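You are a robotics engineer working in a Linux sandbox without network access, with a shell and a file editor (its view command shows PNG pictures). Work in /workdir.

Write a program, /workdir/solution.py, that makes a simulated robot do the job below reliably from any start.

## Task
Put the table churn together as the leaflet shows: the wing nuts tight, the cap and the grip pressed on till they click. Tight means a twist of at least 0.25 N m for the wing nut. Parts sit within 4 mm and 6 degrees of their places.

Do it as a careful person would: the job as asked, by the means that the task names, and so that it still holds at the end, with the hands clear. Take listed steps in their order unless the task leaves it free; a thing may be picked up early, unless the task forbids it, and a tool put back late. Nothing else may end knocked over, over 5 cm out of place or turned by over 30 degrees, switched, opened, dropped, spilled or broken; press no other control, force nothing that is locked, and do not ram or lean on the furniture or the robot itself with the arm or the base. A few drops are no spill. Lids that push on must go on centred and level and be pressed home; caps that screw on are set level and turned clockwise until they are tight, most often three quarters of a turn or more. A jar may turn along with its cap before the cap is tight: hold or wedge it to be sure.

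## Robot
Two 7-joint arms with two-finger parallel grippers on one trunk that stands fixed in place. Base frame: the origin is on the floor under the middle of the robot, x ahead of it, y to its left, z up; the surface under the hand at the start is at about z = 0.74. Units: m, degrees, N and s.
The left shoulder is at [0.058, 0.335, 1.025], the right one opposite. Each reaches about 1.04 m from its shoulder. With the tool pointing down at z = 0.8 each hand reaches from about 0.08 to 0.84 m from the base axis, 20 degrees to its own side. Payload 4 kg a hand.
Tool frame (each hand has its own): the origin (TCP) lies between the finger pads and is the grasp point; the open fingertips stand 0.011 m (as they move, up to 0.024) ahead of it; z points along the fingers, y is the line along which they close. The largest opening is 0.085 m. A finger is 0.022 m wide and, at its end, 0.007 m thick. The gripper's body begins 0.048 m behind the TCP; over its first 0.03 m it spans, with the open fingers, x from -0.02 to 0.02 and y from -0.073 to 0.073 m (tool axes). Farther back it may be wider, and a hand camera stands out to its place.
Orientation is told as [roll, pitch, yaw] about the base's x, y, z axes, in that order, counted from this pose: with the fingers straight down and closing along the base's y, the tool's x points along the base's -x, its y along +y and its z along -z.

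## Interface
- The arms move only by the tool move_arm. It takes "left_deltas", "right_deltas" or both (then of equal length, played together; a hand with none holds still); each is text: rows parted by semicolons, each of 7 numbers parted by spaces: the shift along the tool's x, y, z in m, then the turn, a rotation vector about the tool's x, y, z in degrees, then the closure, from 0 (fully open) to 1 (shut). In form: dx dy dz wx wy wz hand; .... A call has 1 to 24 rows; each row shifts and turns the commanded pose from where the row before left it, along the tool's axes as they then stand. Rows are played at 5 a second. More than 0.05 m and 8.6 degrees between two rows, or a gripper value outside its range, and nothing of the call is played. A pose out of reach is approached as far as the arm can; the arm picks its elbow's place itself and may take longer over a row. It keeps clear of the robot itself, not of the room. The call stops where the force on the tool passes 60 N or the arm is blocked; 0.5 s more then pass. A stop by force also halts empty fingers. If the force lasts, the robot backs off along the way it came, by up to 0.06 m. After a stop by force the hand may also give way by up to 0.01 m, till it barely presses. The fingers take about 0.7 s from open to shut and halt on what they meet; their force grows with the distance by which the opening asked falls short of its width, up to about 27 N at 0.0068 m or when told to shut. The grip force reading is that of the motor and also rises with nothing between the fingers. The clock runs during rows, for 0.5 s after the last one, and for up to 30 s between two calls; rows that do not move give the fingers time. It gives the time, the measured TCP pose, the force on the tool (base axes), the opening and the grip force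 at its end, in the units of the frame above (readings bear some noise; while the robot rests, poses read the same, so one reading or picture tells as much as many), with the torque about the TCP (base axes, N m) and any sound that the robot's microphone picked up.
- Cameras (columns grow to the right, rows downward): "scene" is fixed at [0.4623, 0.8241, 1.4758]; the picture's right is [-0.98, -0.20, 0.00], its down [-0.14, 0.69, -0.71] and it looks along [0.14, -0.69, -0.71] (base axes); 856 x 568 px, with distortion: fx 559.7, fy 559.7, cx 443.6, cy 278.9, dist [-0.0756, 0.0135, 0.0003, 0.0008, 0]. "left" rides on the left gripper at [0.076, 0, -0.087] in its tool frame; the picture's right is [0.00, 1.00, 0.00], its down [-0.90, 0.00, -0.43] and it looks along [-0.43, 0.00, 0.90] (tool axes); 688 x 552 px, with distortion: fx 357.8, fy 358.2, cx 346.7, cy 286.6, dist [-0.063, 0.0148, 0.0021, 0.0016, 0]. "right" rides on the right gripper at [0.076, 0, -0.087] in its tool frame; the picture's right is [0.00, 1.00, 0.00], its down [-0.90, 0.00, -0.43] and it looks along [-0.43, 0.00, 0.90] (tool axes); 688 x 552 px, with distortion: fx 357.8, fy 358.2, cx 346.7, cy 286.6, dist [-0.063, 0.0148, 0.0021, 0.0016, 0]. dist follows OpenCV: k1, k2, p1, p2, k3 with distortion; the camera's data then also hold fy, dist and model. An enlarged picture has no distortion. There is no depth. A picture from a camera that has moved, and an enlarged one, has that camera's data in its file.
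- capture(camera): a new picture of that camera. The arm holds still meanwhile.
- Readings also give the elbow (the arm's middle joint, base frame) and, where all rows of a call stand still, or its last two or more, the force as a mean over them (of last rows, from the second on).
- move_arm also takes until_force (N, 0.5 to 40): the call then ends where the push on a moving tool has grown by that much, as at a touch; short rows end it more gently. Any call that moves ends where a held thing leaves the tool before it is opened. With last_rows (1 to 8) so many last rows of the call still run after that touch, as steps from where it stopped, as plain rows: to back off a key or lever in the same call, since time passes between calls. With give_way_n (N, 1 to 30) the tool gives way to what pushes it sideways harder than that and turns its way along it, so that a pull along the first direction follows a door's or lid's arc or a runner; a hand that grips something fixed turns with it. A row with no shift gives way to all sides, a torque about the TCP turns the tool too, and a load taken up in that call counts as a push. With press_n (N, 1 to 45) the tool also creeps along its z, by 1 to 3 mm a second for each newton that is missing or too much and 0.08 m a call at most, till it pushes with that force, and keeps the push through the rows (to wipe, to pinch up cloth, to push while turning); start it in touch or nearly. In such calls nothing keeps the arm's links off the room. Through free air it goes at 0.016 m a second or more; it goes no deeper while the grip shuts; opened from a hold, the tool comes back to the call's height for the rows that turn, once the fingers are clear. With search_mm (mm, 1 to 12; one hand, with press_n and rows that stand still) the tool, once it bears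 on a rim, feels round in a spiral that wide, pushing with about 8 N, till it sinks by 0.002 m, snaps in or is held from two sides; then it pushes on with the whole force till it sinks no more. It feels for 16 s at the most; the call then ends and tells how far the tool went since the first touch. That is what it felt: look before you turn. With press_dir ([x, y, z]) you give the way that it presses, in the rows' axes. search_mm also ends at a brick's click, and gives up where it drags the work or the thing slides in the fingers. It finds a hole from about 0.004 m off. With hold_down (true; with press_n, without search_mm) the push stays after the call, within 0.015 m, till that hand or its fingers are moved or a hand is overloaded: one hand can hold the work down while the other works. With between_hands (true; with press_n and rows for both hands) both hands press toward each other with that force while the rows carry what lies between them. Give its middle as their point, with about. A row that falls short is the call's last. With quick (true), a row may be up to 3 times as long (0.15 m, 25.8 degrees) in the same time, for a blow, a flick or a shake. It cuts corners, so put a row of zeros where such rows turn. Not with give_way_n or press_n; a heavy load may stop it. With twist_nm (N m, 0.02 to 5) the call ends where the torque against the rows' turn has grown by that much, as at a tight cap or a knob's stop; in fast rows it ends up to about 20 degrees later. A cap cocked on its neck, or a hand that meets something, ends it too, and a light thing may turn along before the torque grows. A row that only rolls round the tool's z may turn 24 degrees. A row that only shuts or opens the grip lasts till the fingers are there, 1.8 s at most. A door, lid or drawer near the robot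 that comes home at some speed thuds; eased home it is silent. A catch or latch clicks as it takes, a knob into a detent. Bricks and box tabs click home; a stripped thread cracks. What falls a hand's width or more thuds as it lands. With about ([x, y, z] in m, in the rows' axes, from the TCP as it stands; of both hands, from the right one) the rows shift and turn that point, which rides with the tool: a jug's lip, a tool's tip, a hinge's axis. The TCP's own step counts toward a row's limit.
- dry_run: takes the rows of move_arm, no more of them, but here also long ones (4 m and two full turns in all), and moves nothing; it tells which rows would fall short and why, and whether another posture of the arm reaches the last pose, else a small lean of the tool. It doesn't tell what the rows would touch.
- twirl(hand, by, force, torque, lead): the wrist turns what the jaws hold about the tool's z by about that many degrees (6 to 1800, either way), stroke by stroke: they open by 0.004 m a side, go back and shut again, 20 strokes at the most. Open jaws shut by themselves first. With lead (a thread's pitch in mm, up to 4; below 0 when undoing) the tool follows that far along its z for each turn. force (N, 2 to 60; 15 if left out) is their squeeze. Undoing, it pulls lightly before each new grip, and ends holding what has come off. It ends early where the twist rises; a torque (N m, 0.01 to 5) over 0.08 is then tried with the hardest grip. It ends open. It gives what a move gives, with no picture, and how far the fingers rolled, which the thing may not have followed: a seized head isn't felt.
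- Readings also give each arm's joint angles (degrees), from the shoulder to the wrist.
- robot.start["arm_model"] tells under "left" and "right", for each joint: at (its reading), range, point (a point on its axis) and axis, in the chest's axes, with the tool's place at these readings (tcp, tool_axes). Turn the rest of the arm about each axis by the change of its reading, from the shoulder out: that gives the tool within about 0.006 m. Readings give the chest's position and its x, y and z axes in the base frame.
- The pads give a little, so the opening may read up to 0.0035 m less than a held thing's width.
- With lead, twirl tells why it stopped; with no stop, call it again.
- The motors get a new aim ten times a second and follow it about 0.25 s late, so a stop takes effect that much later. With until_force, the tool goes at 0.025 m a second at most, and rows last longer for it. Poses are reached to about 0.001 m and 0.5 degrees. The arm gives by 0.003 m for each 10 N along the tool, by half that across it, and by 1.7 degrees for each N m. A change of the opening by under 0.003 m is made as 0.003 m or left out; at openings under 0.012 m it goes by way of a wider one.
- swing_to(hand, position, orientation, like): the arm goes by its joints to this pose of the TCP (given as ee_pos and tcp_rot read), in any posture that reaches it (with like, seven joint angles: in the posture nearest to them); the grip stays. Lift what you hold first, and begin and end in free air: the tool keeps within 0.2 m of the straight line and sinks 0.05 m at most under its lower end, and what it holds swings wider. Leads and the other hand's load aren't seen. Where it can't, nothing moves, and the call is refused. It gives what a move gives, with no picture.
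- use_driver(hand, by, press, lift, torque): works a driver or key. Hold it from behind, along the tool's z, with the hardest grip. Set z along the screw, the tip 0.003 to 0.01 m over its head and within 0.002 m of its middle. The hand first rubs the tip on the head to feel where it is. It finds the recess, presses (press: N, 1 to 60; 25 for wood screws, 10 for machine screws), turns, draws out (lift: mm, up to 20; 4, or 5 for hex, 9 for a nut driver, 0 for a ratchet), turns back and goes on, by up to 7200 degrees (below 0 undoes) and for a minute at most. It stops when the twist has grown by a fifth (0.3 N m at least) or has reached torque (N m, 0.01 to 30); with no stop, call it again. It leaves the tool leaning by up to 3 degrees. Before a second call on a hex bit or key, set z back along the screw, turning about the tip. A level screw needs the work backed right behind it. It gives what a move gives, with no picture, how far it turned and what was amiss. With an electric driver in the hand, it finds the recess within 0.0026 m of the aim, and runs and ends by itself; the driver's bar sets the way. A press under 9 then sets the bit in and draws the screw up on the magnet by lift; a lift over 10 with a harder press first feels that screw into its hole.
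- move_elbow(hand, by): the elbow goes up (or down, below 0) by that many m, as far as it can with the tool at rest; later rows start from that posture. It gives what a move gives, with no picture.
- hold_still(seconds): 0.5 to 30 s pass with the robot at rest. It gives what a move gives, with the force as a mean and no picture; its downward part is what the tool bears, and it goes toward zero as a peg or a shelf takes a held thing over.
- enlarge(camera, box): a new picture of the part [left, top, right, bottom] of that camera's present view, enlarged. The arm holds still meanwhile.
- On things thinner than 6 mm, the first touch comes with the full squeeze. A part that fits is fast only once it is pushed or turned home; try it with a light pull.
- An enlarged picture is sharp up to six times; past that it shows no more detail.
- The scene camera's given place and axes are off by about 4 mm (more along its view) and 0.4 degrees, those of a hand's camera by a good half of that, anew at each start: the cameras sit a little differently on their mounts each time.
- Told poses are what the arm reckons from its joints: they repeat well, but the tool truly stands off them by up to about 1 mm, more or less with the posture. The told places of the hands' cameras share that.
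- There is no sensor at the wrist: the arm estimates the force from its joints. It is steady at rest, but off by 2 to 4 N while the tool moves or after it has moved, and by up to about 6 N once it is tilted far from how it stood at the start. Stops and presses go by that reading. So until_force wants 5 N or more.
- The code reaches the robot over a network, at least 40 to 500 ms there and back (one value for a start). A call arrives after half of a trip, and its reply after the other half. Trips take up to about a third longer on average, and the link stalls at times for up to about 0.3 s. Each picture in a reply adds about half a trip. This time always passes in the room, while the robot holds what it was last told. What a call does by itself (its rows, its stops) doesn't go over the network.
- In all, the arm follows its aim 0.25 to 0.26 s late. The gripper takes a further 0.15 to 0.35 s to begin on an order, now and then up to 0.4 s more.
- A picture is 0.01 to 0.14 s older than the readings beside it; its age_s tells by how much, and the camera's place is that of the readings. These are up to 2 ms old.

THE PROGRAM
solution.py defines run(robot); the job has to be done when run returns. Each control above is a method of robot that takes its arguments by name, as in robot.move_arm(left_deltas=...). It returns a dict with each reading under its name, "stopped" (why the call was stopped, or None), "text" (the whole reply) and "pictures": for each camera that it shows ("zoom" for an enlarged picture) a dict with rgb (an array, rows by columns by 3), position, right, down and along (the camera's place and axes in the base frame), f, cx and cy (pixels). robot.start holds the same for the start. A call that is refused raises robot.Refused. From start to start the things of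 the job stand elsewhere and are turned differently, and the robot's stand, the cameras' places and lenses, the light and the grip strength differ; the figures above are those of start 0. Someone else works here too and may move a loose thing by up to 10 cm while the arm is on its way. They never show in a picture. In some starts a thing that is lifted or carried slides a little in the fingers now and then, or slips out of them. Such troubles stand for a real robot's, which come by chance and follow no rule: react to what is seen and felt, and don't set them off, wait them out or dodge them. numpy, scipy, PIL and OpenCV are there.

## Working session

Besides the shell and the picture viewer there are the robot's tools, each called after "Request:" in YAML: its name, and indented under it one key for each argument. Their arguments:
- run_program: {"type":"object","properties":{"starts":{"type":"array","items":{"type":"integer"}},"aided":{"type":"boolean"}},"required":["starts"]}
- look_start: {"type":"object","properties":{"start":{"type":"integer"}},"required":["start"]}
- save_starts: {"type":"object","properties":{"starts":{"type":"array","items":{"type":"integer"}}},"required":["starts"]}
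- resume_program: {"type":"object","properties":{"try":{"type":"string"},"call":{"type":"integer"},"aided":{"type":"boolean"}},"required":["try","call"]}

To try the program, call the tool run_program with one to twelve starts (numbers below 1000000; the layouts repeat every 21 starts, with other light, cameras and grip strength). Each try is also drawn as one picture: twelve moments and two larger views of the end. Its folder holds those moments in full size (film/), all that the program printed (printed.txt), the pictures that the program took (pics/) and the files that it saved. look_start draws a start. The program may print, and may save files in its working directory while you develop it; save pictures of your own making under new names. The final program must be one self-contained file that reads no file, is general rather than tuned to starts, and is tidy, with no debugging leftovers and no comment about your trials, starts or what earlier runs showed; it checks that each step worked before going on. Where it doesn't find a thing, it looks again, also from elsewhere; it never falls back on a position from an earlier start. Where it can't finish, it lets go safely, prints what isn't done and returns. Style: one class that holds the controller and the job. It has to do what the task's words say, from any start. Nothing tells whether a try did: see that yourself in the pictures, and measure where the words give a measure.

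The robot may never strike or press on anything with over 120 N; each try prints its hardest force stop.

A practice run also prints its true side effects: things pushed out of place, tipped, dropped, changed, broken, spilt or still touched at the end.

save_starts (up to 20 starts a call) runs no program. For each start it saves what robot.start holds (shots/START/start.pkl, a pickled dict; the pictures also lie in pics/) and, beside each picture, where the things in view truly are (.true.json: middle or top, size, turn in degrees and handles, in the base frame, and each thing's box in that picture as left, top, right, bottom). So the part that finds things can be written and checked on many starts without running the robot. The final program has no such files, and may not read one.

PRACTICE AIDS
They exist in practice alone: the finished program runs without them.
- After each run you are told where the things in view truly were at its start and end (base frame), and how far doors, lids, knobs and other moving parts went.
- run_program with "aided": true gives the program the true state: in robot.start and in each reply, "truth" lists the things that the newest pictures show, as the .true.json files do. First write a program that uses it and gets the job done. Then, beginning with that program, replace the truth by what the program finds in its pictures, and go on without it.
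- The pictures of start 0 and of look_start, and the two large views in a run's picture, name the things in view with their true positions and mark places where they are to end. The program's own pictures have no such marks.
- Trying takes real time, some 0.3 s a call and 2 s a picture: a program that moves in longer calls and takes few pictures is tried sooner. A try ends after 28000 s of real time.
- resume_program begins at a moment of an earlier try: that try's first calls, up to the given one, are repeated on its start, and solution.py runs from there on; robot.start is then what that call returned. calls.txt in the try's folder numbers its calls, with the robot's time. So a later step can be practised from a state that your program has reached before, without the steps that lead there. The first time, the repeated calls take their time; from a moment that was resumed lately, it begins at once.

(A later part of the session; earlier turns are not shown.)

```bash
cd /workdir && cat src/c_vision.py
```

```text
# ---------------------------------------------------------------- pictures

HINTED, FOUND, CLEAR = 0.28, 0.45, 0.68    # shares of a model's edges that a picture bears out
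LEVEL, ANY_WAY = (9, 9, 2, 0.01, 0.01, 9), (7, 7, 5, 4, 4, 9)


def edge_field(image):
    """Per pixel the squared colour gradient as a complex number (twice its angle), and its energy."""
    soft = cv2.GaussianBlur(image, (0, 0), 0.9)
    slope = (cv2.Sobel(soft, cv2.CV_32F, 1, 0) + 1j * cv2.Sobel(soft, cv2.CV_32F, 0, 1)) / 8
    return (slope ** 2).sum(axis=2), (np.abs(slope) ** 2).sum(axis=2)


def colour_maps(image):
    """How well each pixel fits each of COLOURS, from 0 to 1."""
    hue, saturation, value = cv2.split(cv2.cvtColor(cv2.GaussianBlur(image, (0, 0), 0.7) / 255, cv2.COLOR_RGB2HSV))

    def ramp(values, none, full):
        return np.clip((values - none) / (full - none), 0, 1)

    def tint(middle, width, pale, full):
        off = np.abs((hue - middle + 180) % 360 - 180)
        return ramp(off, width + 8, width) * ramp(saturation, pale, full)

    wood = np.maximum(tint(42, 13, 0.27, 0.45), tint(48, 13, 0.04, 0.22) * ramp(value, 0.85, 0.95))
    return np.stack([tint(2, 11, 0.3, 0.6), tint(215, 18, 0.33, 0.55), tint(47, 11, 0.3, 0.6), tint(40, 8, 0.3, 0.7),
                     tint(17, 9, 0.15, 0.55), ramp(value, 0.3, 0.18), ramp(saturation, 0.6, 0.25) * ramp(value, 0.08, 0.17),
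                     wood, 1 - wood])


def make_view(picture, tool, opening):
    """A picture without distortion, with the camera's pose and the gripper that stands in it."""
    rgb = np.ascontiguousarray(picture["rgb"])
    lens = np.array([[picture["f"], 0, picture["cx"]], [0, picture.get("fy", picture["f"]), picture["cy"]], [0, 0, 1]])
    if np.any(picture.get("dist", 0)):
        rgb = cv2.undistort(rgb, lens, np.array(picture["dist"], float))
    camera = np.eye(4)
    camera[:3] = np.c_[picture["right"], picture["down"], picture["along"], picture["position"]]
    image = rgb.astype(np.float32)
    field = edge_field(image)[0]
    return Record(image=image, lens=lens, tool=tool, mount=inv(tool) @ camera, camera=camera,
                  edges=np.dstack([field.real, field.imag]), bodies=[(gripper(round(opening * 1000)), tool)], levels={})


def mount_frame(view):
    """The tool's axes at the camera's place: the frame in which the camera's mount is corrected."""
    return view.tool @ frame(view.mount[:3, 3])


def correct(view, mount_error):
    pivot = mount_frame(view)
    view.camera = pivot @ nudge(mount_error) @ inv(pivot) @ view.tool @ view.mount
    return view


def project(view, points):
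    """Pixels as complex numbers, column + i row."""
    local = (points - view.camera[:3, 3]) @ view.camera[:3, :3] @ view.lens.T
    return (local[..., 0] + 1j * local[..., 1]) / np.maximum(local[..., 2], 1e-3)


def inside(view, pixels, margin=2):
    height, width = view.image.shape[:2]
    return ((pixels.real > margin) & (pixels.real < width - 1 - margin)
            & (pixels.imag > margin) & (pixels.imag < height - 1 - margin))


def outline(view, model, pose, others=()):
    """The model's edges as they would show: points, pixels, outward normals, weights and colours."""
    points = carry(pose, model.points)
    along, face1, face2 = (model.rows[:, k:k + 3] @ pose[:3, :3].T for k in (3, 6, 9))
    sight = view.camera[:3, 3] - points
    front1, front2 = (face1 * sight).sum(axis=1) > 0, (face2 * sight).sum(axis=1) > 0
    sharp = (face1 * face2).sum(axis=1) < 0.9
    keep = np.flatnonzero((front1 != front2) | (sharp & front1))
    keep = keep[~hidden(points[keep], view.camera[:3, 3], [(model, pose), *others])]
    points, pixels = points[keep], project(view, points[keep])
    stretch = project(view, points + along[keep]) - pixels
    normals = 1j * stretch / (np.abs(stretch) + 1e-9)
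    outward = project(view, points + 1e-4 * (face1 + face2)[keep]) - pixels
    normals *= np.where((outward * normals.conj()).real < 0, -1, 1)
    return Record(points=points, pixels=pixels, normals=normals, colours=model.colours[keep],
                  weights=np.minimum(np.abs(stretch), 8) * np.where((front1 != front2)[keep], 1, 0.5))


def pick(record, keep):
    return Record(**{name: values[keep] for name, values in vars(record).items()})


def edge_offsets(view, seen, reach):
    """How far along each normal the picture's edge lies (pixels), and how clear it is (0 to 1)."""
    steps = np.arange(-reach - 0.5, reach + 0.75, 0.5)
    spots = seen.pixels[:, None] + seen.normals[:, None] * steps
    field = cv2.remap(view.edges, spots.real.astype(np.float32), spots.imag.astype(np.float32), cv2.INTER_LINEAR) @ [1, 1j]
    strength = np.sqrt(np.maximum((field * seen.normals[:, None].conj() ** 2).real, 0))
    middle = strength[:, 1:-1]
    peaks = (middle >= strength[:, :-2]) & (middle >= strength[:, 2:])
    merit = peaks * np.log1p(middle / 2) * np.exp(-(steps[1:-1] / reach) ** 2)
    best, index = merit.argmax(axis=1) + 1, np.arange(len(merit))
    before, top, after = (strength[index, np.clip(best + k, 0, len(steps) - 1)] for k in (-2, 0, 2))
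    fraction = np.clip((before - after) / np.minimum(2 * (before + after - 2 * top), -1e-6), -0.5, 0.5)
    return steps[best] + fraction, peaks.any(axis=1) * top ** 2 / (top ** 2 + 2.5 ** 2)


def slopes(view, seen, pivot):
    """Pixels that each edge point moves along its normal per unit shift and turn of the pivot frame."""
    axes, arms = pivot[:3, :3], seen.points - pivot[:3, 3]
    per_shift = np.stack([((project(view, seen.points + 1e-5 * axis) - seen.pixels) * seen.normals.conj()).real / 1e-5
                          for axis in np.eye(3)], axis=1)
    return np.c_[per_shift @ axes, np.cross(arms, per_shift) @ axes]


def level(view, shrink):
    """The view shrunk by a whole factor, with its colours and a broad edge field for searching."""
    if shrink not in view.levels:
        image = cv2.resize(view.image, None, fx=1 / shrink, fy=1 / shrink, interpolation=cv2.INTER_AREA)
        lens = np.array([[1, 0, 0.5 - shrink / 2], [0, 1, 0.5 - shrink / 2], [0, 0, shrink]]) @ view.lens / shrink
        field, energy = edge_field(image)
        real, imag, energy = (cv2.GaussianBlur(plane, (0, 0), 1.1) for plane in (field.real, field.imag, energy))
        small = Record(image=image, lens=lens, camera=view.camera, edges=(real + 1j * imag) / (energy + 6))
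        free = np.zeros(image.shape[:2], np.uint8)
        free[1:-1, 1:-1] = 1
        for model, pose in view.bodies:
            for piece in model.solids:
                pixels = project(small, carry(pose, piece.corners))
                cv2.fillConvexPoly(free, cv2.convexHull(np.c_[pixels.real, pixels.imag].round().astype(np.int32)), 0)
        small.colours = colour_maps(image) * free
        view.levels[shrink] = small
    view.levels[shrink].camera = view.camera
    return view.levels[shrink]


def lookup(view, pixels):
    height, width = view.image.shape[:2]
    return (np.clip(pixels.imag + 0.5, 0, height - 1).astype(int), np.clip(pixels.real + 0.5, 0, width - 1).astype(int))


def pixels_per_metre(view, point):
    return view.lens[0, 0] / max((point - view.camera[:3, 3]) @ view.camera[:3, 2], 0.03)


def visible(view, model, pose, others):
    seen = outline(view, model, pose, [*view.bodies, *others])
    return pick(seen, inside(view, seen.pixels, 4))


def match(view, model, pose, shifts, step, others):
    """For each shift of the pose, how well the model's edges lie on picture edges of the right colour."""
    seen = outline(view, model, pose) if others is None else visible(view, model, pose, others)
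    if len(seen.points) < 12:
        return np.zeros(len(shifts))
    small = level(view, max(1, round(step * pixels_per_metre(view, carry(pose, model.middle)) / 2.5)))
    total = np.cumsum(seen.weights)
    seen = pick(seen, np.searchsorted(total, (np.arange(90) + 0.5) / 90 * total[-1]))
    pixels = project(small, seen.points + shifts[:, None])
    colour = small.colours[(seen.colours, *lookup(small, pixels - 1.5 * seen.normals))]
    edge = (small.edges[lookup(small, pixels)] * seen.normals.conj() ** 2).real
    return (colour * np.maximum(edge, 0)).mean(axis=1)


def best_match(views, model, poses, shifts, step, others=None):
    """(score, pose) of the shifted pose that matches the views best.

    With others (bodies that may hide it), only what is in sight at the unshifted pose counts."""
    scores = np.mean([[match(view, model, pose, shifts, step, others) for pose in poses] for view in views], axis=0)
    turn, shift = np.unravel_index(scores.argmax(), scores.shape)
    return scores.max(), frame(shifts[shift]) @ poses[turn]


def residuals(view, model, pose, reach, others=()):
    """The visible edge points, how far off (pixels) the picture's edges lie, and the weight of each."""
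    seen = visible(view, model, pose, others)
    if not len(seen.points):
        return seen, np.zeros(0), np.zeros(0)
    reach = max(2, round(reach * pixels_per_metre(view, seen.points.mean(axis=0))))
    offsets, clear = edge_offsets(view, seen, reach)
    return seen, offsets, seen.weights / 8 * clear / (1 + (offsets / (0.35 * reach)) ** 2) ** 2


def refine(views, model, pose, pivot, leeway, others=()):
    """The pose at which the model's edges lie on those of the pictures.

    leeway tells how far it may plausibly move along (mm) and about (degrees) the pivot's axes."""
    stiffness, moved, start = 1 / np.r_[np.divide(leeway[:3], 1000), np.radians(leeway[3:])] ** 2, np.zeros(6), pose
    for reach in (0.003, 0.002, 0.0015, 0.001, 0.0007, 0.0005):
        normal, pull = np.diag(stiffness), -stiffness * moved
        for view in views:
            seen, offsets, weights = residuals(view, model, pose, reach, others)
            rates = slopes(view, seen, pivot)
            normal, pull = normal + rates.T @ (rates * weights[:, None]), pull + rates.T @ (weights * offsets)
        moved += np.linalg.solve(normal, pull)
        pose = pivot @ nudge(moved) @ inv(pivot) @ start
    return pose


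def support(view, model, pose, others=()):
    """The share of the model's visible edges that the picture shows in place and in colour."""
    seen = visible(view, model, pose, others)
    if len(seen.points) < 12:
        return 0.0
    near = max(1.0, 0.0004 * pixels_per_metre(view, seen.points.mean(axis=0)))
    offsets, clear = edge_offsets(view, seen, round(near) + 1)
    full = level(view, 1)
    colour = full.colours[(seen.colours, *lookup(full, seen.pixels - (near + 0.7) * seen.normals))]
    return float(np.average(clear * (np.abs(offsets) < near) * np.sqrt(colour), weights=seen.weights))


def in_sight(view, model, pose, others=()):
    """1 if enough of the model is in the picture and not covered, else less."""
    return min(1.0, len(visible(view, model, pose, others).points) / max(1, 0.7 * len(outline(view, model, pose).points)))


def settle(views, model, pose, pivot, span, leeway, others=()):
    """(support, pose) of the best fit near a pose; span is the range tried along (mm) and about (degrees)
    the pivot's axes before the pose is refined."""
    step = max(0.0015, max(span[:3]) / 5000)
    turn_step = np.degrees(5 * step / model.size)
    poses = [pivot @ nudge(np.r_[0, 0, 0, np.radians(turn)]) @ inv(pivot) @ pose for turn in grid(turn_step, *span[3:])]
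    shifts = grid(step, *np.divide(span[:3], 1000)) @ pivot[:3, :3].T
    fits = []
    for start in (pose, best_match(views, model, poses, shifts, step, others)[1]):
        fitted = refine(views, model, start, start @ inv(pose) @ pivot, leeway, others)
        fits.append((np.mean([support(view, model, fitted, others) for view in views]), fitted))
    return fits[1] if fits[1][0] > fits[0][0] + 0.02 else fits[0]


def settle_on_table(views, spec, pose, others=()):
    """settle for a part that is known to within its search grid; one that has toppled can also roll."""
    turn = np.degrees(3 * spec.step / spec.model.size) if spec.period or abs(pose[2, 2]) < 0.99 else 0
    span, leeway = (spec.step * 1000, spec.step * 1000, 0, 0, 0, turn), LEVEL if lean(pose) < 0.5 else ANY_WAY
    return settle(views, spec.model, pose, frame(carry(pose, spec.model.middle)), span, leeway, others)


def search(view, spec, lies, places):
    """(support, pose) of the likeliest of the places for a part, the best first.

    lies are the poses that it may have, with its middle above the origin."""
    model, small, found = spec.model, level(view, 2), []
    pixels = project(small, places + [0, 0, carry(lies[0], model.middle)[2]])
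    spread = max(3, round(0.6 * model.size * pixels_per_metre(small, places.mean(axis=0))))
    presence = cv2.blur(small.colours[model.colours[0]] ** 8, (spread, spread))
    places = places[inside(small, pixels) & (presence[lookup(small, pixels)] > 0.05)]
    cells = np.round(places[:, :2] / 0.1)
    for cell in np.unique(cells, axis=0):
        here = places[(cells == cell).all(axis=1)]
        centre = here.mean(axis=0)
        found.append(best_match([view], model, [frame(centre) @ lie for lie in lies], here - centre, spec.step))
    fits = [settle_on_table([view], spec, pose) for _, pose in sorted(found, key=first, reverse=True)[:4]]
    return sorted(((share * in_sight(view, model, pose), pose) for share, pose in fits), key=first, reverse=True)


def borne_out(views, model, pose, others):
    """The mean support of a pose in several views, of which each may see it a hair elsewhere."""
    return np.mean([max(support(view, model, frame(shift) @ pose, others) for shift in grid(0.0006, 0.0006, 0.0006, 0))
                    * in_sight(view, model, pose, others) for view in views])


def make_out(views, name, place, others):
    """(support, pose) of a part near a place, whichever way it lies, also where it is propped up on something.

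    Of poses that fit alike, that counts which accounts for more edges."""
    spec, model, fits = PARTS[name], PARTS[name].model, []
    radius, reach = max(0.012, 0.2 * model.size), 3750 * spec.step
    for propped in (0, 13):
        sectors = [sector for lies in rests(name, propped) for sector in np.array_split(frame(place) @ np.array(lies), min(4, len(lies)))]
        guesses = [best_match(views, model, sector, grid(spec.step, radius, radius, 0), spec.step) for sector in sectors]
        for _, pose in sorted(guesses, key=first, reverse=True)[:6]:
            share, pose = settle(views, model, pose, frame(carry(pose, model.middle)), (reach, reach, 6, 7, 7, 5), ANY_WAY, others)
            if lean(pose) < 12:
                flat = settle_on_table(views, spec, frame((*pose[:2, 3], place[2]), heading(pose)), others)
                pose = flat[1] if flat[0] > share - 0.08 else pose
            share = borne_out(views, model, pose, others)
            fits.append(((share - 0.4) * sum(visible(view, model, pose, others).weights.sum() for view in views), share, pose))
        if max(fits, key=first)[1] > CLEAR:
            break
    return max(fits, key=first)[1:]


def calibrate(views, model, poses):
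    """The error of the camera's mount and the model's pose, from views of it with the tool at several turns."""
    turns = np.vstack([np.c_[np.eye(2), -view.tool[:2, :2]] for view in views])
    plain = np.linalg.lstsq(turns, np.concatenate([pose[:2, 3] for pose in poses]), rcond=None)[0]
    error = np.r_[plain[2:], np.mean([pose[2, 3] for pose in poses]) - TABLE, 0, 0, 0]
    pose = frame((*plain[:2], TABLE), heading(poses[0]))
    stiffness = 1 / np.r_[[0.002] * 3, [0.003] * 3, 1, 1, 1] ** 2
    for reach in (0.003, 0.002, 0.002, 0.0015, 0.001, 0.0007, 0.0005):
        normal, pull = np.diag(stiffness), -stiffness * np.r_[error, 0, 0, 0]
        for view in views:
            seen, offsets, weights = residuals(correct(view, error), model, pose, reach)
            rates = np.c_[-slopes(view, seen, mount_frame(view)), slopes(view, seen, pose)[:, [0, 1, 5]]]
            normal, pull = normal + rates.T @ (rates * weights[:, None]), pull + rates.T @ (weights * offsets)
        change = np.linalg.solve(normal, pull)
        error, pose = error + change[:6], pose @ nudge(np.r_[change[6:8], 0, 0, 0, change[8]])
    return error, pose
```

```bash
cd /workdir && sed -n 1,460p src/d_job.py
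```

```text
# ---------------------------------------------------------------- the controller and the job

class ChurnAssembler:
    """Drives both arms through the job. A step that goes wrong raises RuntimeError and is tried again."""

    def __init__(self, robot):
        self.robot = robot
        self.readings = dict(robot.start)
        self.heard = ""
        self.working = "right"    # the hand that is not parked
        self.closure = {hand: 0.0 for hand in SIDES}
        self.mount_error = {hand: np.zeros(6) for hand in SIDES}
        self.whole_view = {}
        self.tub = None
        self.last = {}            # thing: where its middle was last known to be
        self.loose = {}           # thing: its pose, while that is known
        self.handled = set()      # parts that have been in the fingers, and may lie any way since
        self.missed = []          # tool poses at which a grasp or a landing failed
        self.held = {}            # hand: the grasp with which it holds a part
        self.fitted = {}          # part: its pose in the tub's frame
        self.done = set()

    # ------------------------------------------------------------ arms

    def take(self, reply):
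        self.readings.update(reply)
        self.heard += str(reply.get("heard") or "")
        return reply

    def tool(self, hand):
        roll, pitch, yaw = self.readings[f"{hand}_tcp_rot"]
        return frame(self.readings[f"{hand}_ee_pos"], yaw, pitch, roll) @ DOWN

    def joints(self, hand):
        return np.array(self.readings[f"{hand}_joint angles"])

    def opening(self, hand):
        return self.readings[f"{hand}_opening"]

    def push(self, hand):
        return self.readings[f"{hand}_contact_force"][2]

    def twist(self, hand):
        return self.readings[f"{hand}_moment"][2]

    @staticmethod
    def to_wrist(hand, pose):
        """From the shoulder to the wrist."""
        return pose[:3, 3] - HAND * pose[:3, 2] - SHOULDERS[hand]

    @staticmethod
    def bearing(hand, pose):
        x, y, _ = pose[:3, 3] - SHOULDERS[hand]
        return np.degrees(np.arctan2(y, x))

    def wind(self, hand, pose, about=160):
        """How far the wrist is turned in a pose; it can go from about -10 to 330 degrees."""
        return about + wrap(SIDES[hand] * (heading(pose) - self.bearing(hand, pose)) - about)

    def pointing(self, hand, place, wind, pitch=0.0):
        """The tool pointing down at a place, or pitched from that, with the wrist turned that far."""
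        return frame(place, self.bearing(hand, frame(place)) + SIDES[hand] * wind, pitch) @ DOWN

    def strain(self, hand, pose):
        """How far (m) a pose lies outside of what the arm does with ease."""
        arm, wind = self.to_wrist(hand, pose), self.wind(hand, pose)
        length = np.linalg.norm(arm)
        slope = np.arccos(np.clip((FOREARM ** 2 + length ** 2 - UPPER_ARM ** 2) / (2 * FOREARM * length), -1, 1))
        bend = np.degrees(np.arccos(arm @ pose[:3, 2] / length) - slope)
        return (max(0.0, length - ARM) + max(0.0, 0.3 - np.hypot(*arm[:2]))
                + (max(0.0, -wind, wind - 320) + max(0.0, bend - 110)) * 0.001)

    def within_reach(self, hand, pose):
        """The pose, drawn in level toward the shoulder if the arm is too short for it."""
        arm = self.to_wrist(hand, pose)
        share = min(1.0, np.sqrt(max((ARM + 0.008) ** 2 - arm[2] ** 2, 0.01)) / np.hypot(*arm[:2]))
        return frame(arm * [share - 1, share - 1, 0]) @ pose

    def deltas(self, hand, rows):
        return {f"{hand}_deltas": "; ".join(" ".join(f"{value:.5f}" for value in (*row, self.closure[hand])) for row in rows)}

    def play(self, hand, rows, **limits):
        """Plays rows of shifts and turns; tells whether they ran to their end."""
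        return not any(self.take(self.robot.move_arm(**self.deltas(hand, rows[k:k + 24]), **limits))["stopped"]
                       for k in range(0, len(rows), 24))

    def rows_to(self, hand, goals, step, turn):
        """Rows that go straight from goal to goal, turning the way that the wrist allows."""
        def terms(pose, about):
            roll, pitch, yaw = Rotation.from_matrix((pose @ DOWN)[:3, :3]).as_euler("xyz", degrees=True)
            wound = self.bearing(hand, pose) + SIDES[hand] * self.wind(hand, pose, about)
            return np.r_[pose[:3, 3], wound + wrap(yaw - wound), pitch, roll]

        pose, rows = self.tool(hand), []
        start = terms(pose, np.clip(170 - self.joints(hand)[6], 120, 200) if pose[2, 2] < -0.9 else 160)
        for goal in goals:
            end = terms(goal, 160)
            count = int(np.ceil(max(np.linalg.norm(end[:3] - start[:3]) / step, np.abs(end[3:] - start[3:]).sum() / turn, 1)))
            for between in np.linspace(start, end, count + 1)[1:]:
                following = self.within_reach(hand, frame(between[:3], *between[3:]) @ DOWN)
                change, pose = inv(pose) @ following, following
                rows.append(np.r_[change[:3, 3], Rotation.from_matrix(change[:3, :3]).as_rotvec(degrees=True)])
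            rows.append(np.zeros(6))
            start = end
        return rows

    def move(self, hand, *goals, step=0.035, **limits):
        return self.play(hand, self.rows_to(hand, goals, step, 8), **limits)

    def go(self, hand, *goals, exact=False):
        """A move through free air; with exact, what is left of the way is made up."""
        for _ in range(3 if exact else 1):
            if not self.move(hand, *goals):
                raise RuntimeError(f"the {hand} arm stopped: {self.readings['stopped']}")
            goals = goals[-1:]
            left = inv(self.tool(hand)) @ goals[0]
            shift, turn = np.linalg.norm(left[:3, 3]), Rotation.from_matrix(left[:3, :3]).magnitude()
            if not exact or shift < 0.0007 and turn < 0.008:
                return
        if shift > 0.004 or turn > 0.04:
            raise RuntimeError(f"the {hand} arm does not reach its aim")

    def safe_height(self, hand, pose):
        """The TCP's height at which the hand, turned as in the pose, and its load pass over everything."""
        top = max([TABLE + 0.17] + [carry(place, model.points)[:, 2].max() for model, place in self.assembly()])
        bodies = [(gripper(0), pose), (WRIST_AND_CAMERA, pose), *self.load(hand, pose)]
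        return top + 0.012 + pose[2, 3] - min(lowest(*body) for body in bodies)

    def above(self, hand, pose):
        return raised(pose, max(0.0, self.safe_height(hand, pose) - pose[2, 3]))

    def route(self, hand, goal):
        """The way up and across to over the goal; a tilted tool is set upright while the wrist turns far."""
        start = self.tool(hand)
        turns_far = abs(self.wind(hand, start) - self.wind(hand, goal)) > 25
        stops = [start, *[frame(pose[:3, 3], heading(pose)) @ DOWN for pose in (start, goal) if turns_far and pose[2, 2] > -0.9], goal]
        height = max(self.safe_height(hand, pose) for pose in stops)
        skipped = 1 if start[2, 3] > height - 0.002 else 0
        return [raised(pose, max(0.0, height - pose[2, 3])) for pose in stops[skipped:]]

    def travel(self, hand, goal, exact=False):
        """Up, across and, feeling its way, down, with the other hand out of the way."""
        if self.working == OTHER[hand]:
            self.park(OTHER[hand])
        self.working = hand
        way, over = self.route(hand, goal), self.above(hand, goal)
        self.go(hand, *way, *([over] if way[-1][2, 3] > over[2, 3] + 0.002 else []))
        if over[2, 3] > goal[2, 3] + 0.002 and not self.move(hand, goal, step=0.005, until_force=15):
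            self.missed.append(goal)
            raise RuntimeError(f"the {hand} hand met something on its way down")
        if exact:
            self.go(hand, goal, exact=True)

    def can_travel(self, hand, goal):
        rows = [row for row in self.rows_to(hand, [*self.route(hand, goal), goal], 0.3, 50) if np.abs(row).max() > 1e-4]
        return not rows or "short" not in self.robot.dry_run(**self.deltas(hand, rows[:24]))["text"]

    def feasible(self, hand, options):
        """The cheapest of the options (each with a cost and a tool pose) that the arm can get to, or None."""
        refused = []
        for option in sorted(options, key=lambda option: option.cost):
            if option.cost > HOPELESS or len(refused) > 12:
                break
            if not any(alike(option.tool, tool, 0.02, 8) for tool in refused):
                if self.can_travel(hand, option.tool):
                    return option
                refused.append(option.tool)
        return None

    def park(self, hand):
        self.travel(hand, self.pointing(hand, (0.47, 0.47 * SIDES[hand], 1.03), 20))
        self.working = None

    def straighten(self, hand):
        """Swings an arm whose shoulder or wrist has turned over back into its usual posture."""
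        joints = self.joints(hand)
        if min(joints[[1, 5]]) < 0 or np.abs(joints[[0, 2, 4]]).max() > 100:
            self.move(hand, raised(self.tool(hand), max(0.0, 1.1 - self.tool(hand)[2, 3])))
            self.take(self.robot.swing_to(hand=hand, position=[0.47, 0.47 * SIDES[hand], 1.1],
                                          orientation=[0, 0, 38 * SIDES[hand]], like=POSTURE))

    def lower(self, hand, goal, force=7):
        """Goes gently to the goal or till something is met twice; tells how far short of the goal it ended."""
        way, left = (goal - self.tool(hand))[:3, 3], np.inf
        for _ in range(4):
            arrived = self.move(hand, goal, step=0.005, until_force=force)
            before, left = left, (goal - self.tool(hand))[:3, 3] @ way / max(np.linalg.norm(way), 1e-6)
            if arrived or before - left < 0.001:
                break
        return left

    def fingers(self, hand, width):
        self.closure[hand] = float(np.clip(1 - width / 0.085, 0, 1))
        self.play(hand, [np.zeros(6)])

    def let_go(self, hand, width):
        """Opens the fingers and draws them back and up."""
        self.held.pop(hand, None)
        self.fingers(hand, width)
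        back = self.tool(hand) @ frame((0, 0, -0.03))
        self.go(hand, back, self.above(hand, back))

    def obstacles(self, spared):
        """Points on all that is known to stand about, but for the spared part."""
        things = self.assembly(spared) + [(PARTS[name].model if name in LEAFLET else SHAPES["tray rim"], pose)
                                          for name, pose in self.loose.items() if name != spared]
        return np.vstack([np.zeros((0, 3)), *[carry(pose, model.points[::2]) for model, pose in things]])

    def effort(self, hand, tool, grasp, obstacles):
        """What speaks against opening and closing the fingers of a grasp at this tool pose; under 1 it is fine."""
        wrist = carry(tool, WRIST_AND_CAMERA.points)
        room = min(clearance(obstacles, tool, grasp.hold.width, grasp.opening), wrist[:, 2].min() - TABLE - 0.008)
        toward_leaflet = max(0.0, (wrist @ [1, 0, -0.6]).max() + 0.6 * TABLE - 0.7)
        return (100 * self.strain(hand, tool) + 10 * self.strain(hand, raised(tool, 0.15)) + self.wind(hand, tool) / 1500
                + crowding(room, 0.008) + 5 * toward_leaflet + 2 * sum(alike(tool, other, 0.007, 20) for other in self.missed))

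    # ------------------------------------------------------------ looking

    def view_of(self, hand, picture):
        return correct(make_view(picture, self.tool(hand), self.opening(hand)), self.mount_error[hand])

    def look(self, hand):
        self.whole_view[hand] = self.view_of(hand, self.take(self.robot.capture(camera=hand))["pictures"][hand])
        return self.whole_view[hand]

    def look_at(self, hand, model, pose, margin=0.012):
        """A picture enlarged around a part."""
        whole = self.whole_view[hand]
        now = Record(lens=whole.lens, camera=self.tool(hand) @ whole.mount)
        pixels = project(now, carry(pose, model.points))
        border = margin * pixels_per_metre(now, carry(pose, model.middle))
        low, high = (np.array([edge(pixels.real), edge(pixels.imag)]) for edge in (np.min, np.max))
        size = np.array(whole.image.shape[1::-1])
        half = size * max(((high - low + 2 * border) / size).max(), 1 / 6) / 2
        if half[0] > 0.4 * size[0]:
            return self.look(hand)
        middle = np.clip((low + high) / 2, half, size - half)
        box = [int(value) for value in (*(middle - half), *(middle + half))]
        return self.view_of(hand, self.take(self.robot.enlarge(camera=hand, box=box))["pictures"]["zoom"])

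    def assembly(self, without=None):
        """The tub and what is on it, as (shape, pose)."""
        poses = {} if self.tub is None else {"tub": np.eye(4), **self.fitted}
        return [(PARTS[name].model, self.tub @ pose) for name, pose in poses.items() if name != without]

    def load(self, hand, tool):
        """What the hand holds, as (shape, pose) with the tool at that pose."""
        return [(PARTS[grasp.name].model, tool @ grasp.in_hand) for holder, grasp in self.held.items() if holder == hand]

    def spot(self, view, name, centre, radius):
        """(support, pose) of the likeliest places of a loose thing within radius of centre, the best first."""
        spec, fits = PARTS[name], []
        places = np.r_[centre[:2], TABLE + (0.003 if name in LEAFLET else 0)] + grid(spec.step, radius, radius, 0)
        if name != "tub":
            places = places[np.linalg.norm((places - SHOULDERS[spec.hand])[:, :2], axis=1) < 0.82]
            places = places[np.linalg.norm(places[:, :2] - self.tub[:2, 3], axis=1) > 0.085]
            places = places[~hidden(places, view.camera[:3, 3], self.assembly()[:1])]
        for twin in (pose for other, pose in self.loose.items() if other != name and PARTS[other] is spec):
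            places = places[np.linalg.norm(places[:, :2] - twin[:2, 3], axis=1) > 0.018]
        for lies in rests(name):
            if len(places) and not (fits and fits[0][0] > CLEAR):
                fits = sorted(fits + search(view, spec, lies, places), key=first, reverse=True)
        return fits

    def confirm(self, hand, name, pose):
        """(support, pose) of a loose part from a close look where it should be."""
        spec = PARTS[name]
        span = (6, 6, 0, 0, 0, 8 if spec.period or lean(pose) > 45 else 0)
        return settle([self.look_at(hand, spec.model, pose)], spec.model, pose, frame(carry(pose, spec.model.middle)),
                      span, LEVEL, self.assembly(name))

    def study(self, hand, name, guess):
        """(support, pose) of a part that may lie any way, from close looks from three sides."""
        model, others, views = PARTS[name].model, self.assembly(name), []
        x, y, _ = carry(guess, model.middle)
        for wind in (10, 100, 200):
            pose = self.pointing(hand, (max(x, 0.45), y, max(0.97, self.safe_height(hand, DOWN))), wind) @ frame((0.05, 0, 0))
            self.travel(hand, self.within_reach(hand, pose))
            views.append(self.look_at(hand, model, guess, 0.03))
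        views = [view for view in views if in_sight(view, model, guess, others) > 0.7] or views
        return make_out(views, name, (x, y, TABLE + 0.003), others)

    def vantages(self, hand, last):
        """Poses from which to look: over the last known place, then over the table, the hand's own side first."""
        height = max(1.03 if hand == "left" else 0, self.safe_height(hand, DOWN))
        places = [(x, y * SIDES[hand], wind) for x, y, wind in (
            (0.58, 0.28, 15), (0.47, 0.38, 15), (0.7, 0.36, 15), (0.64, 0.14, 30), (0.48, 0.12, 30), (0.56, 0.54, 10),
            (0.56, 0.3, 190), (0.54, -0.05, 40), (0.55, 0.3, 110), (0.58, 0.0, 200), (0.55, 0.25, 290))]
        if last is not None:
            places = [(last[0] - 0.03, last[1], 20), (last[0] - 0.03, last[1], 110), *places]
        return [self.within_reach(hand, self.pointing(hand, (max(x, 0.45), y, height), wind)) for x, y, wind in places]

    def find(self, hand, name):
        """Looks for a loose part from more and more places, and studies what is not plainly it."""
        model, last, dismissed = PARTS[name].model, self.last.get(name), []
        self.loose.pop(name, None)
        self.straighten(hand)
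        self.fingers(hand, 0.085)
        for vantage in self.vantages(hand, last):
            self.travel(hand, vantage)
            view = self.look(hand)
            fits = [] if last is None else self.spot(view, name, last, 0.02)
            if not fits or fits[0][0] < CLEAR:
                fits = sorted(fits + self.spot(view, name, vantage[:3, 3], 0.26), key=first, reverse=True)
            for hint, guess in fits[:6]:
                middle = carry(guess, model.middle)
                if hint < HINTED or any(hint < other + 0.1 and np.linalg.norm(middle - place) < 0.2 * model.size for other, place in dismissed):
                    continue
                plain = hint > CLEAR and lean(guess) < 0.5 and name not in self.handled
                share, found = self.confirm(hand, name, guess) if plain else (0.0, None)
                if share < CLEAR:
                    share, found = self.study(hand, name, guess)
                if share > FOUND:
                    self.note(name, found)
                    self.note_neighbours(view, name)
                    return
                dismissed.append((hint, middle))
        raise RuntimeError(f"the {name} is nowhere to be seen")

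    def note(self, name, pose):
        self.loose[name], self.last[name] = pose, carry(pose, PARTS[name].model.middle)

    def note_neighbours(self, view, name):
        """Notes where the tray and the other loose parts around this one lie."""
        for other, spec in PARTS.items():
            if spec.hand != PARTS[name].hand or other in ("tub", name, *self.fitted):
                continue
            fits, least = [], FOUND
            if other in self.loose:
                fits = self.spot(view, other, self.last[other], 0.01)
                least = HINTED if in_sight(view, spec.model, self.loose[other], self.assembly()) == 1 else CLEAR
            if not fits or fits[0][0] < FOUND:
                fits = [fit for fit in self.spot(view, other, self.last[name], 0.22) if fit[0] > least]
            if fits:
                self.note(other, fits[0][1])

    def find_tub(self, hand):
        """Measures the tub from where the hand is; if it has been moved, looks for it."""
        if self.tub is not None and self.see_tub(hand, self.look(hand), self.tub):
            return
        centre = (0.56, 0.02) if self.tub is None else self.tub[:2, 3]
        for shift, wind in (((0, 0), 35), ((0.08, 0.06), 35), ((-0.08, -0.06), 35), ((0, 0), 130), ((0, 0), 220)):
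            place = (*(np.add(centre, shift) * 0.8 + [0.11, 0]), max(1.07, self.safe_height(hand, self.tool(hand))))
            self.travel(hand, self.within_reach(hand, self.pointing(hand, place, wind)))
            view = self.look(hand)
            if any(self.see_tub(hand, view, found) for _, found in self.spot(view, "tub", centre, 0.22)[:2]):
                return
        raise RuntimeError("the tub is nowhere to be seen")

    def see_tub(self, hand, view, pose):
        if self.tub is not None and abs(wrap(heading(pose) - heading(self.tub))) > 90:
            pose = pose @ frame(yaw=180)
        model, merged = (SHAPES["bridged tub"], "bridge") if "bridge" in self.done else (SHAPES["tub"], None)
        others = [(PARTS[name].model, pose @ place) for name, place in self.fitted.items() if name != merged]
        share, pose = settle([view], model, pose, pose, (7, 7, 0, 0, 0, 7), (9, 9, 1, 0.01, 0.01, 3),
                             others + self.load(hand, self.tool(hand)))
        if share > FOUND:
            self.tub = pose
        return share > FOUND

    def pinches(self, hand, hold):
        return max(0.0012, hold.width - 0.005) < self.opening(hand) < max(0.01, hold.width) + 0.002

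    def check_held(self, hand):
        if not self.pinches(hand, self.held[hand].hold):
            raise RuntimeError(f"the {self.held[hand].name} slipped out of the fingers")

    def see_held(self, hand):
        """Measures how the held part sits in the fingers, in which it can slide and swing."""
        self.check_held(hand)
        grasp, tool = self.held[hand], self.tool(hand)
        spec, expected = PARTS[grasp.name], tool @ grasp.in_hand
        view, pivot = self.look_at(hand, spec.model, expected, 0.02), tool @ frame((0, 0, 0.015))
        leeway = {"can": (5, 1.5, 5, 2, 4, 2), "dasher": (5, 0.5, 5, 0.5, 4, 9)}.get(grasp.name, (5, 0.5, 5, 0.5, 4, 2))
        spin = 45 if grasp.name == "dasher" else 10 if spec.period else 0
        share, pose = 0.0, expected
        for span in ((4, 0, 4, 0, 4, 0), (6, 0, 12, 0, 3, spin), (10, 0, 14, 0, 24, 0)):
            if share < CLEAR:
                wider = settle([view], spec.model, expected, pivot, span, leeway)
                share, pose = wider if wider[0] > share + 0.04 else (share, pose)
        if share < HINTED:
            raise RuntimeError(f"the {grasp.name} does not sit in the fingers as it should")
        grasp.in_hand = inv(tool) @ pose

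    # ------------------------------------------------------------ getting ready

    def tub_strain(self, tub):
        """How far (m) the hardest poses of the job lie beyond easy reach with the tub at this pose."""
        work = [("left", 0, 1.06), ("right", 0, 1.01), *[("right", x, 0.965) for x in STUD_AT.values()]]
        return max(self.strain(hand, self.pointing(hand, (*carry(tub, (x, 0, 0))[:2], z), 90)) for hand, x, z in work)

    def free_table(self, view, points):
        """Which points on the table are bare wood or covered by the tub."""
        small = level(view, 2)
        pixels = project(small, points)
        bare = cv2.blur(small.colours[COLOURS.index("wood")], (3, 3))[lookup(small, pixels)] > 0.5
        churn = [(Record(solids=[Record(**{**vars(piece), "bore": 0.0}) for piece in model.solids]), pose)
                 for model, pose in self.assembly()]
        return bare & inside(small, pixels) | hidden(points + [0, 0, 0.001], view.camera[:3, 3], churn)

    def choose_tub_place(self, view):
        """The nearest place on bare table at which both arms can work on the tub."""
        ring, options = circle(0.088, 0.0, sides=24), []
        for shift in grid(0.01, 0.24, 0.12, 0):
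            way = np.r_[self.tub[:2, 3], TABLE] + np.linspace(0, 1, 6)[1:, None] * shift
            if shift[0] > 0.06 or self.free_table(view, (way[:, None] + ring).reshape(-1, 3)).mean() < 0.99:
                continue
            hemmed = 1 - self.free_table(view, way[-1] + np.vstack([ring * 1.25, ring * 1.5])).mean()
            for turn in (0, -25, 25, -50, 50):
                pose = frame(shift) @ self.tub @ frame(yaw=turn)
                options.append((40 * self.tub_strain(pose) + hemmed + np.linalg.norm(shift) + abs(turn) * 0.002, pose))
        return min(options, key=first)[1] if options else self.tub

    def bring_tub_near(self, slack=0.004):
        """Slides the tub to where both arms reach over it."""
        if self.tub is None:
            self.find_tub("left")
        for _ in range(3):
            if self.tub_strain(self.tub) < slack:
                return
            hand = "left" if self.tub[1, 3] > 0 else "right"
            self.fingers(hand, 0.085)
            self.travel(hand, self.pointing(hand, (0.5, self.tub[1, 3], 1.08), 25, -8))
            self.find_tub(hand)
            goal = self.choose_tub_place(self.whole_view[hand])
            if self.tub_strain(goal) > self.tub_strain(self.tub) - 0.002:
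                return
            self.slide_tub(hand, goal)

    def slide_tub(self, hand, goal):
        """Pinches the tub's wall and slides it along the table."""
        opening = 0.026 if "can" in self.fitted else 0.04
        grasps = [frame(yaw=around) @ frame((TUB_WALL, 0, 0.113), flip, pitch) @ DOWN for pitch in (0, -15)
                  for around in (*range(45, 136, 15), *range(225, 316, 15)) for flip in (90, -90)]
        pull = (goal - self.tub)[:3, 3]

        def cost(grasp):
            ends = [raised(self.tub @ grasp, 0.12), goal @ grasp]
            lead = (self.tub[:3, :3] @ grasp[:3, 3]) @ pull / (np.linalg.norm(pull) + 1e-6)
            turn = abs(self.wind(hand, ends[0]) - self.wind(hand, ends[1]))
            squeeze = max(0.0, -clearance(self.obstacles("tub"), self.tub @ grasp, opening))
            return sum(20 * self.strain(hand, pose) for pose in ends) + (turn > 120) - lead + 30 * squeeze + abs(grasp[2, 0])

        grasp = min(grasps, key=cost)
        self.fingers(hand, opening)
        self.travel(hand, self.above(hand, self.tub @ grasp))
        self.find_tub(hand)
        self.travel(hand, self.above(hand, self.tub @ grasp))
        if self.lower(hand, self.tub @ grasp) < 0.006:
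            self.fingers(hand, 0)
            if 0.005 < self.opening(hand) < 0.016:
                self.move(hand, goal @ grasp, step=0.008)
                moved = self.tool(hand) @ inv(grasp)
                self.tub = frame((*moved[:2, 3], TABLE), heading(moved))
        self.let_go(hand, opening)
        self.fingers(hand, 0.085)
        self.travel(hand, self.pointing(hand, (*self.tub[:2, 3], 1.04), 35))
        self.find_tub(hand)
```

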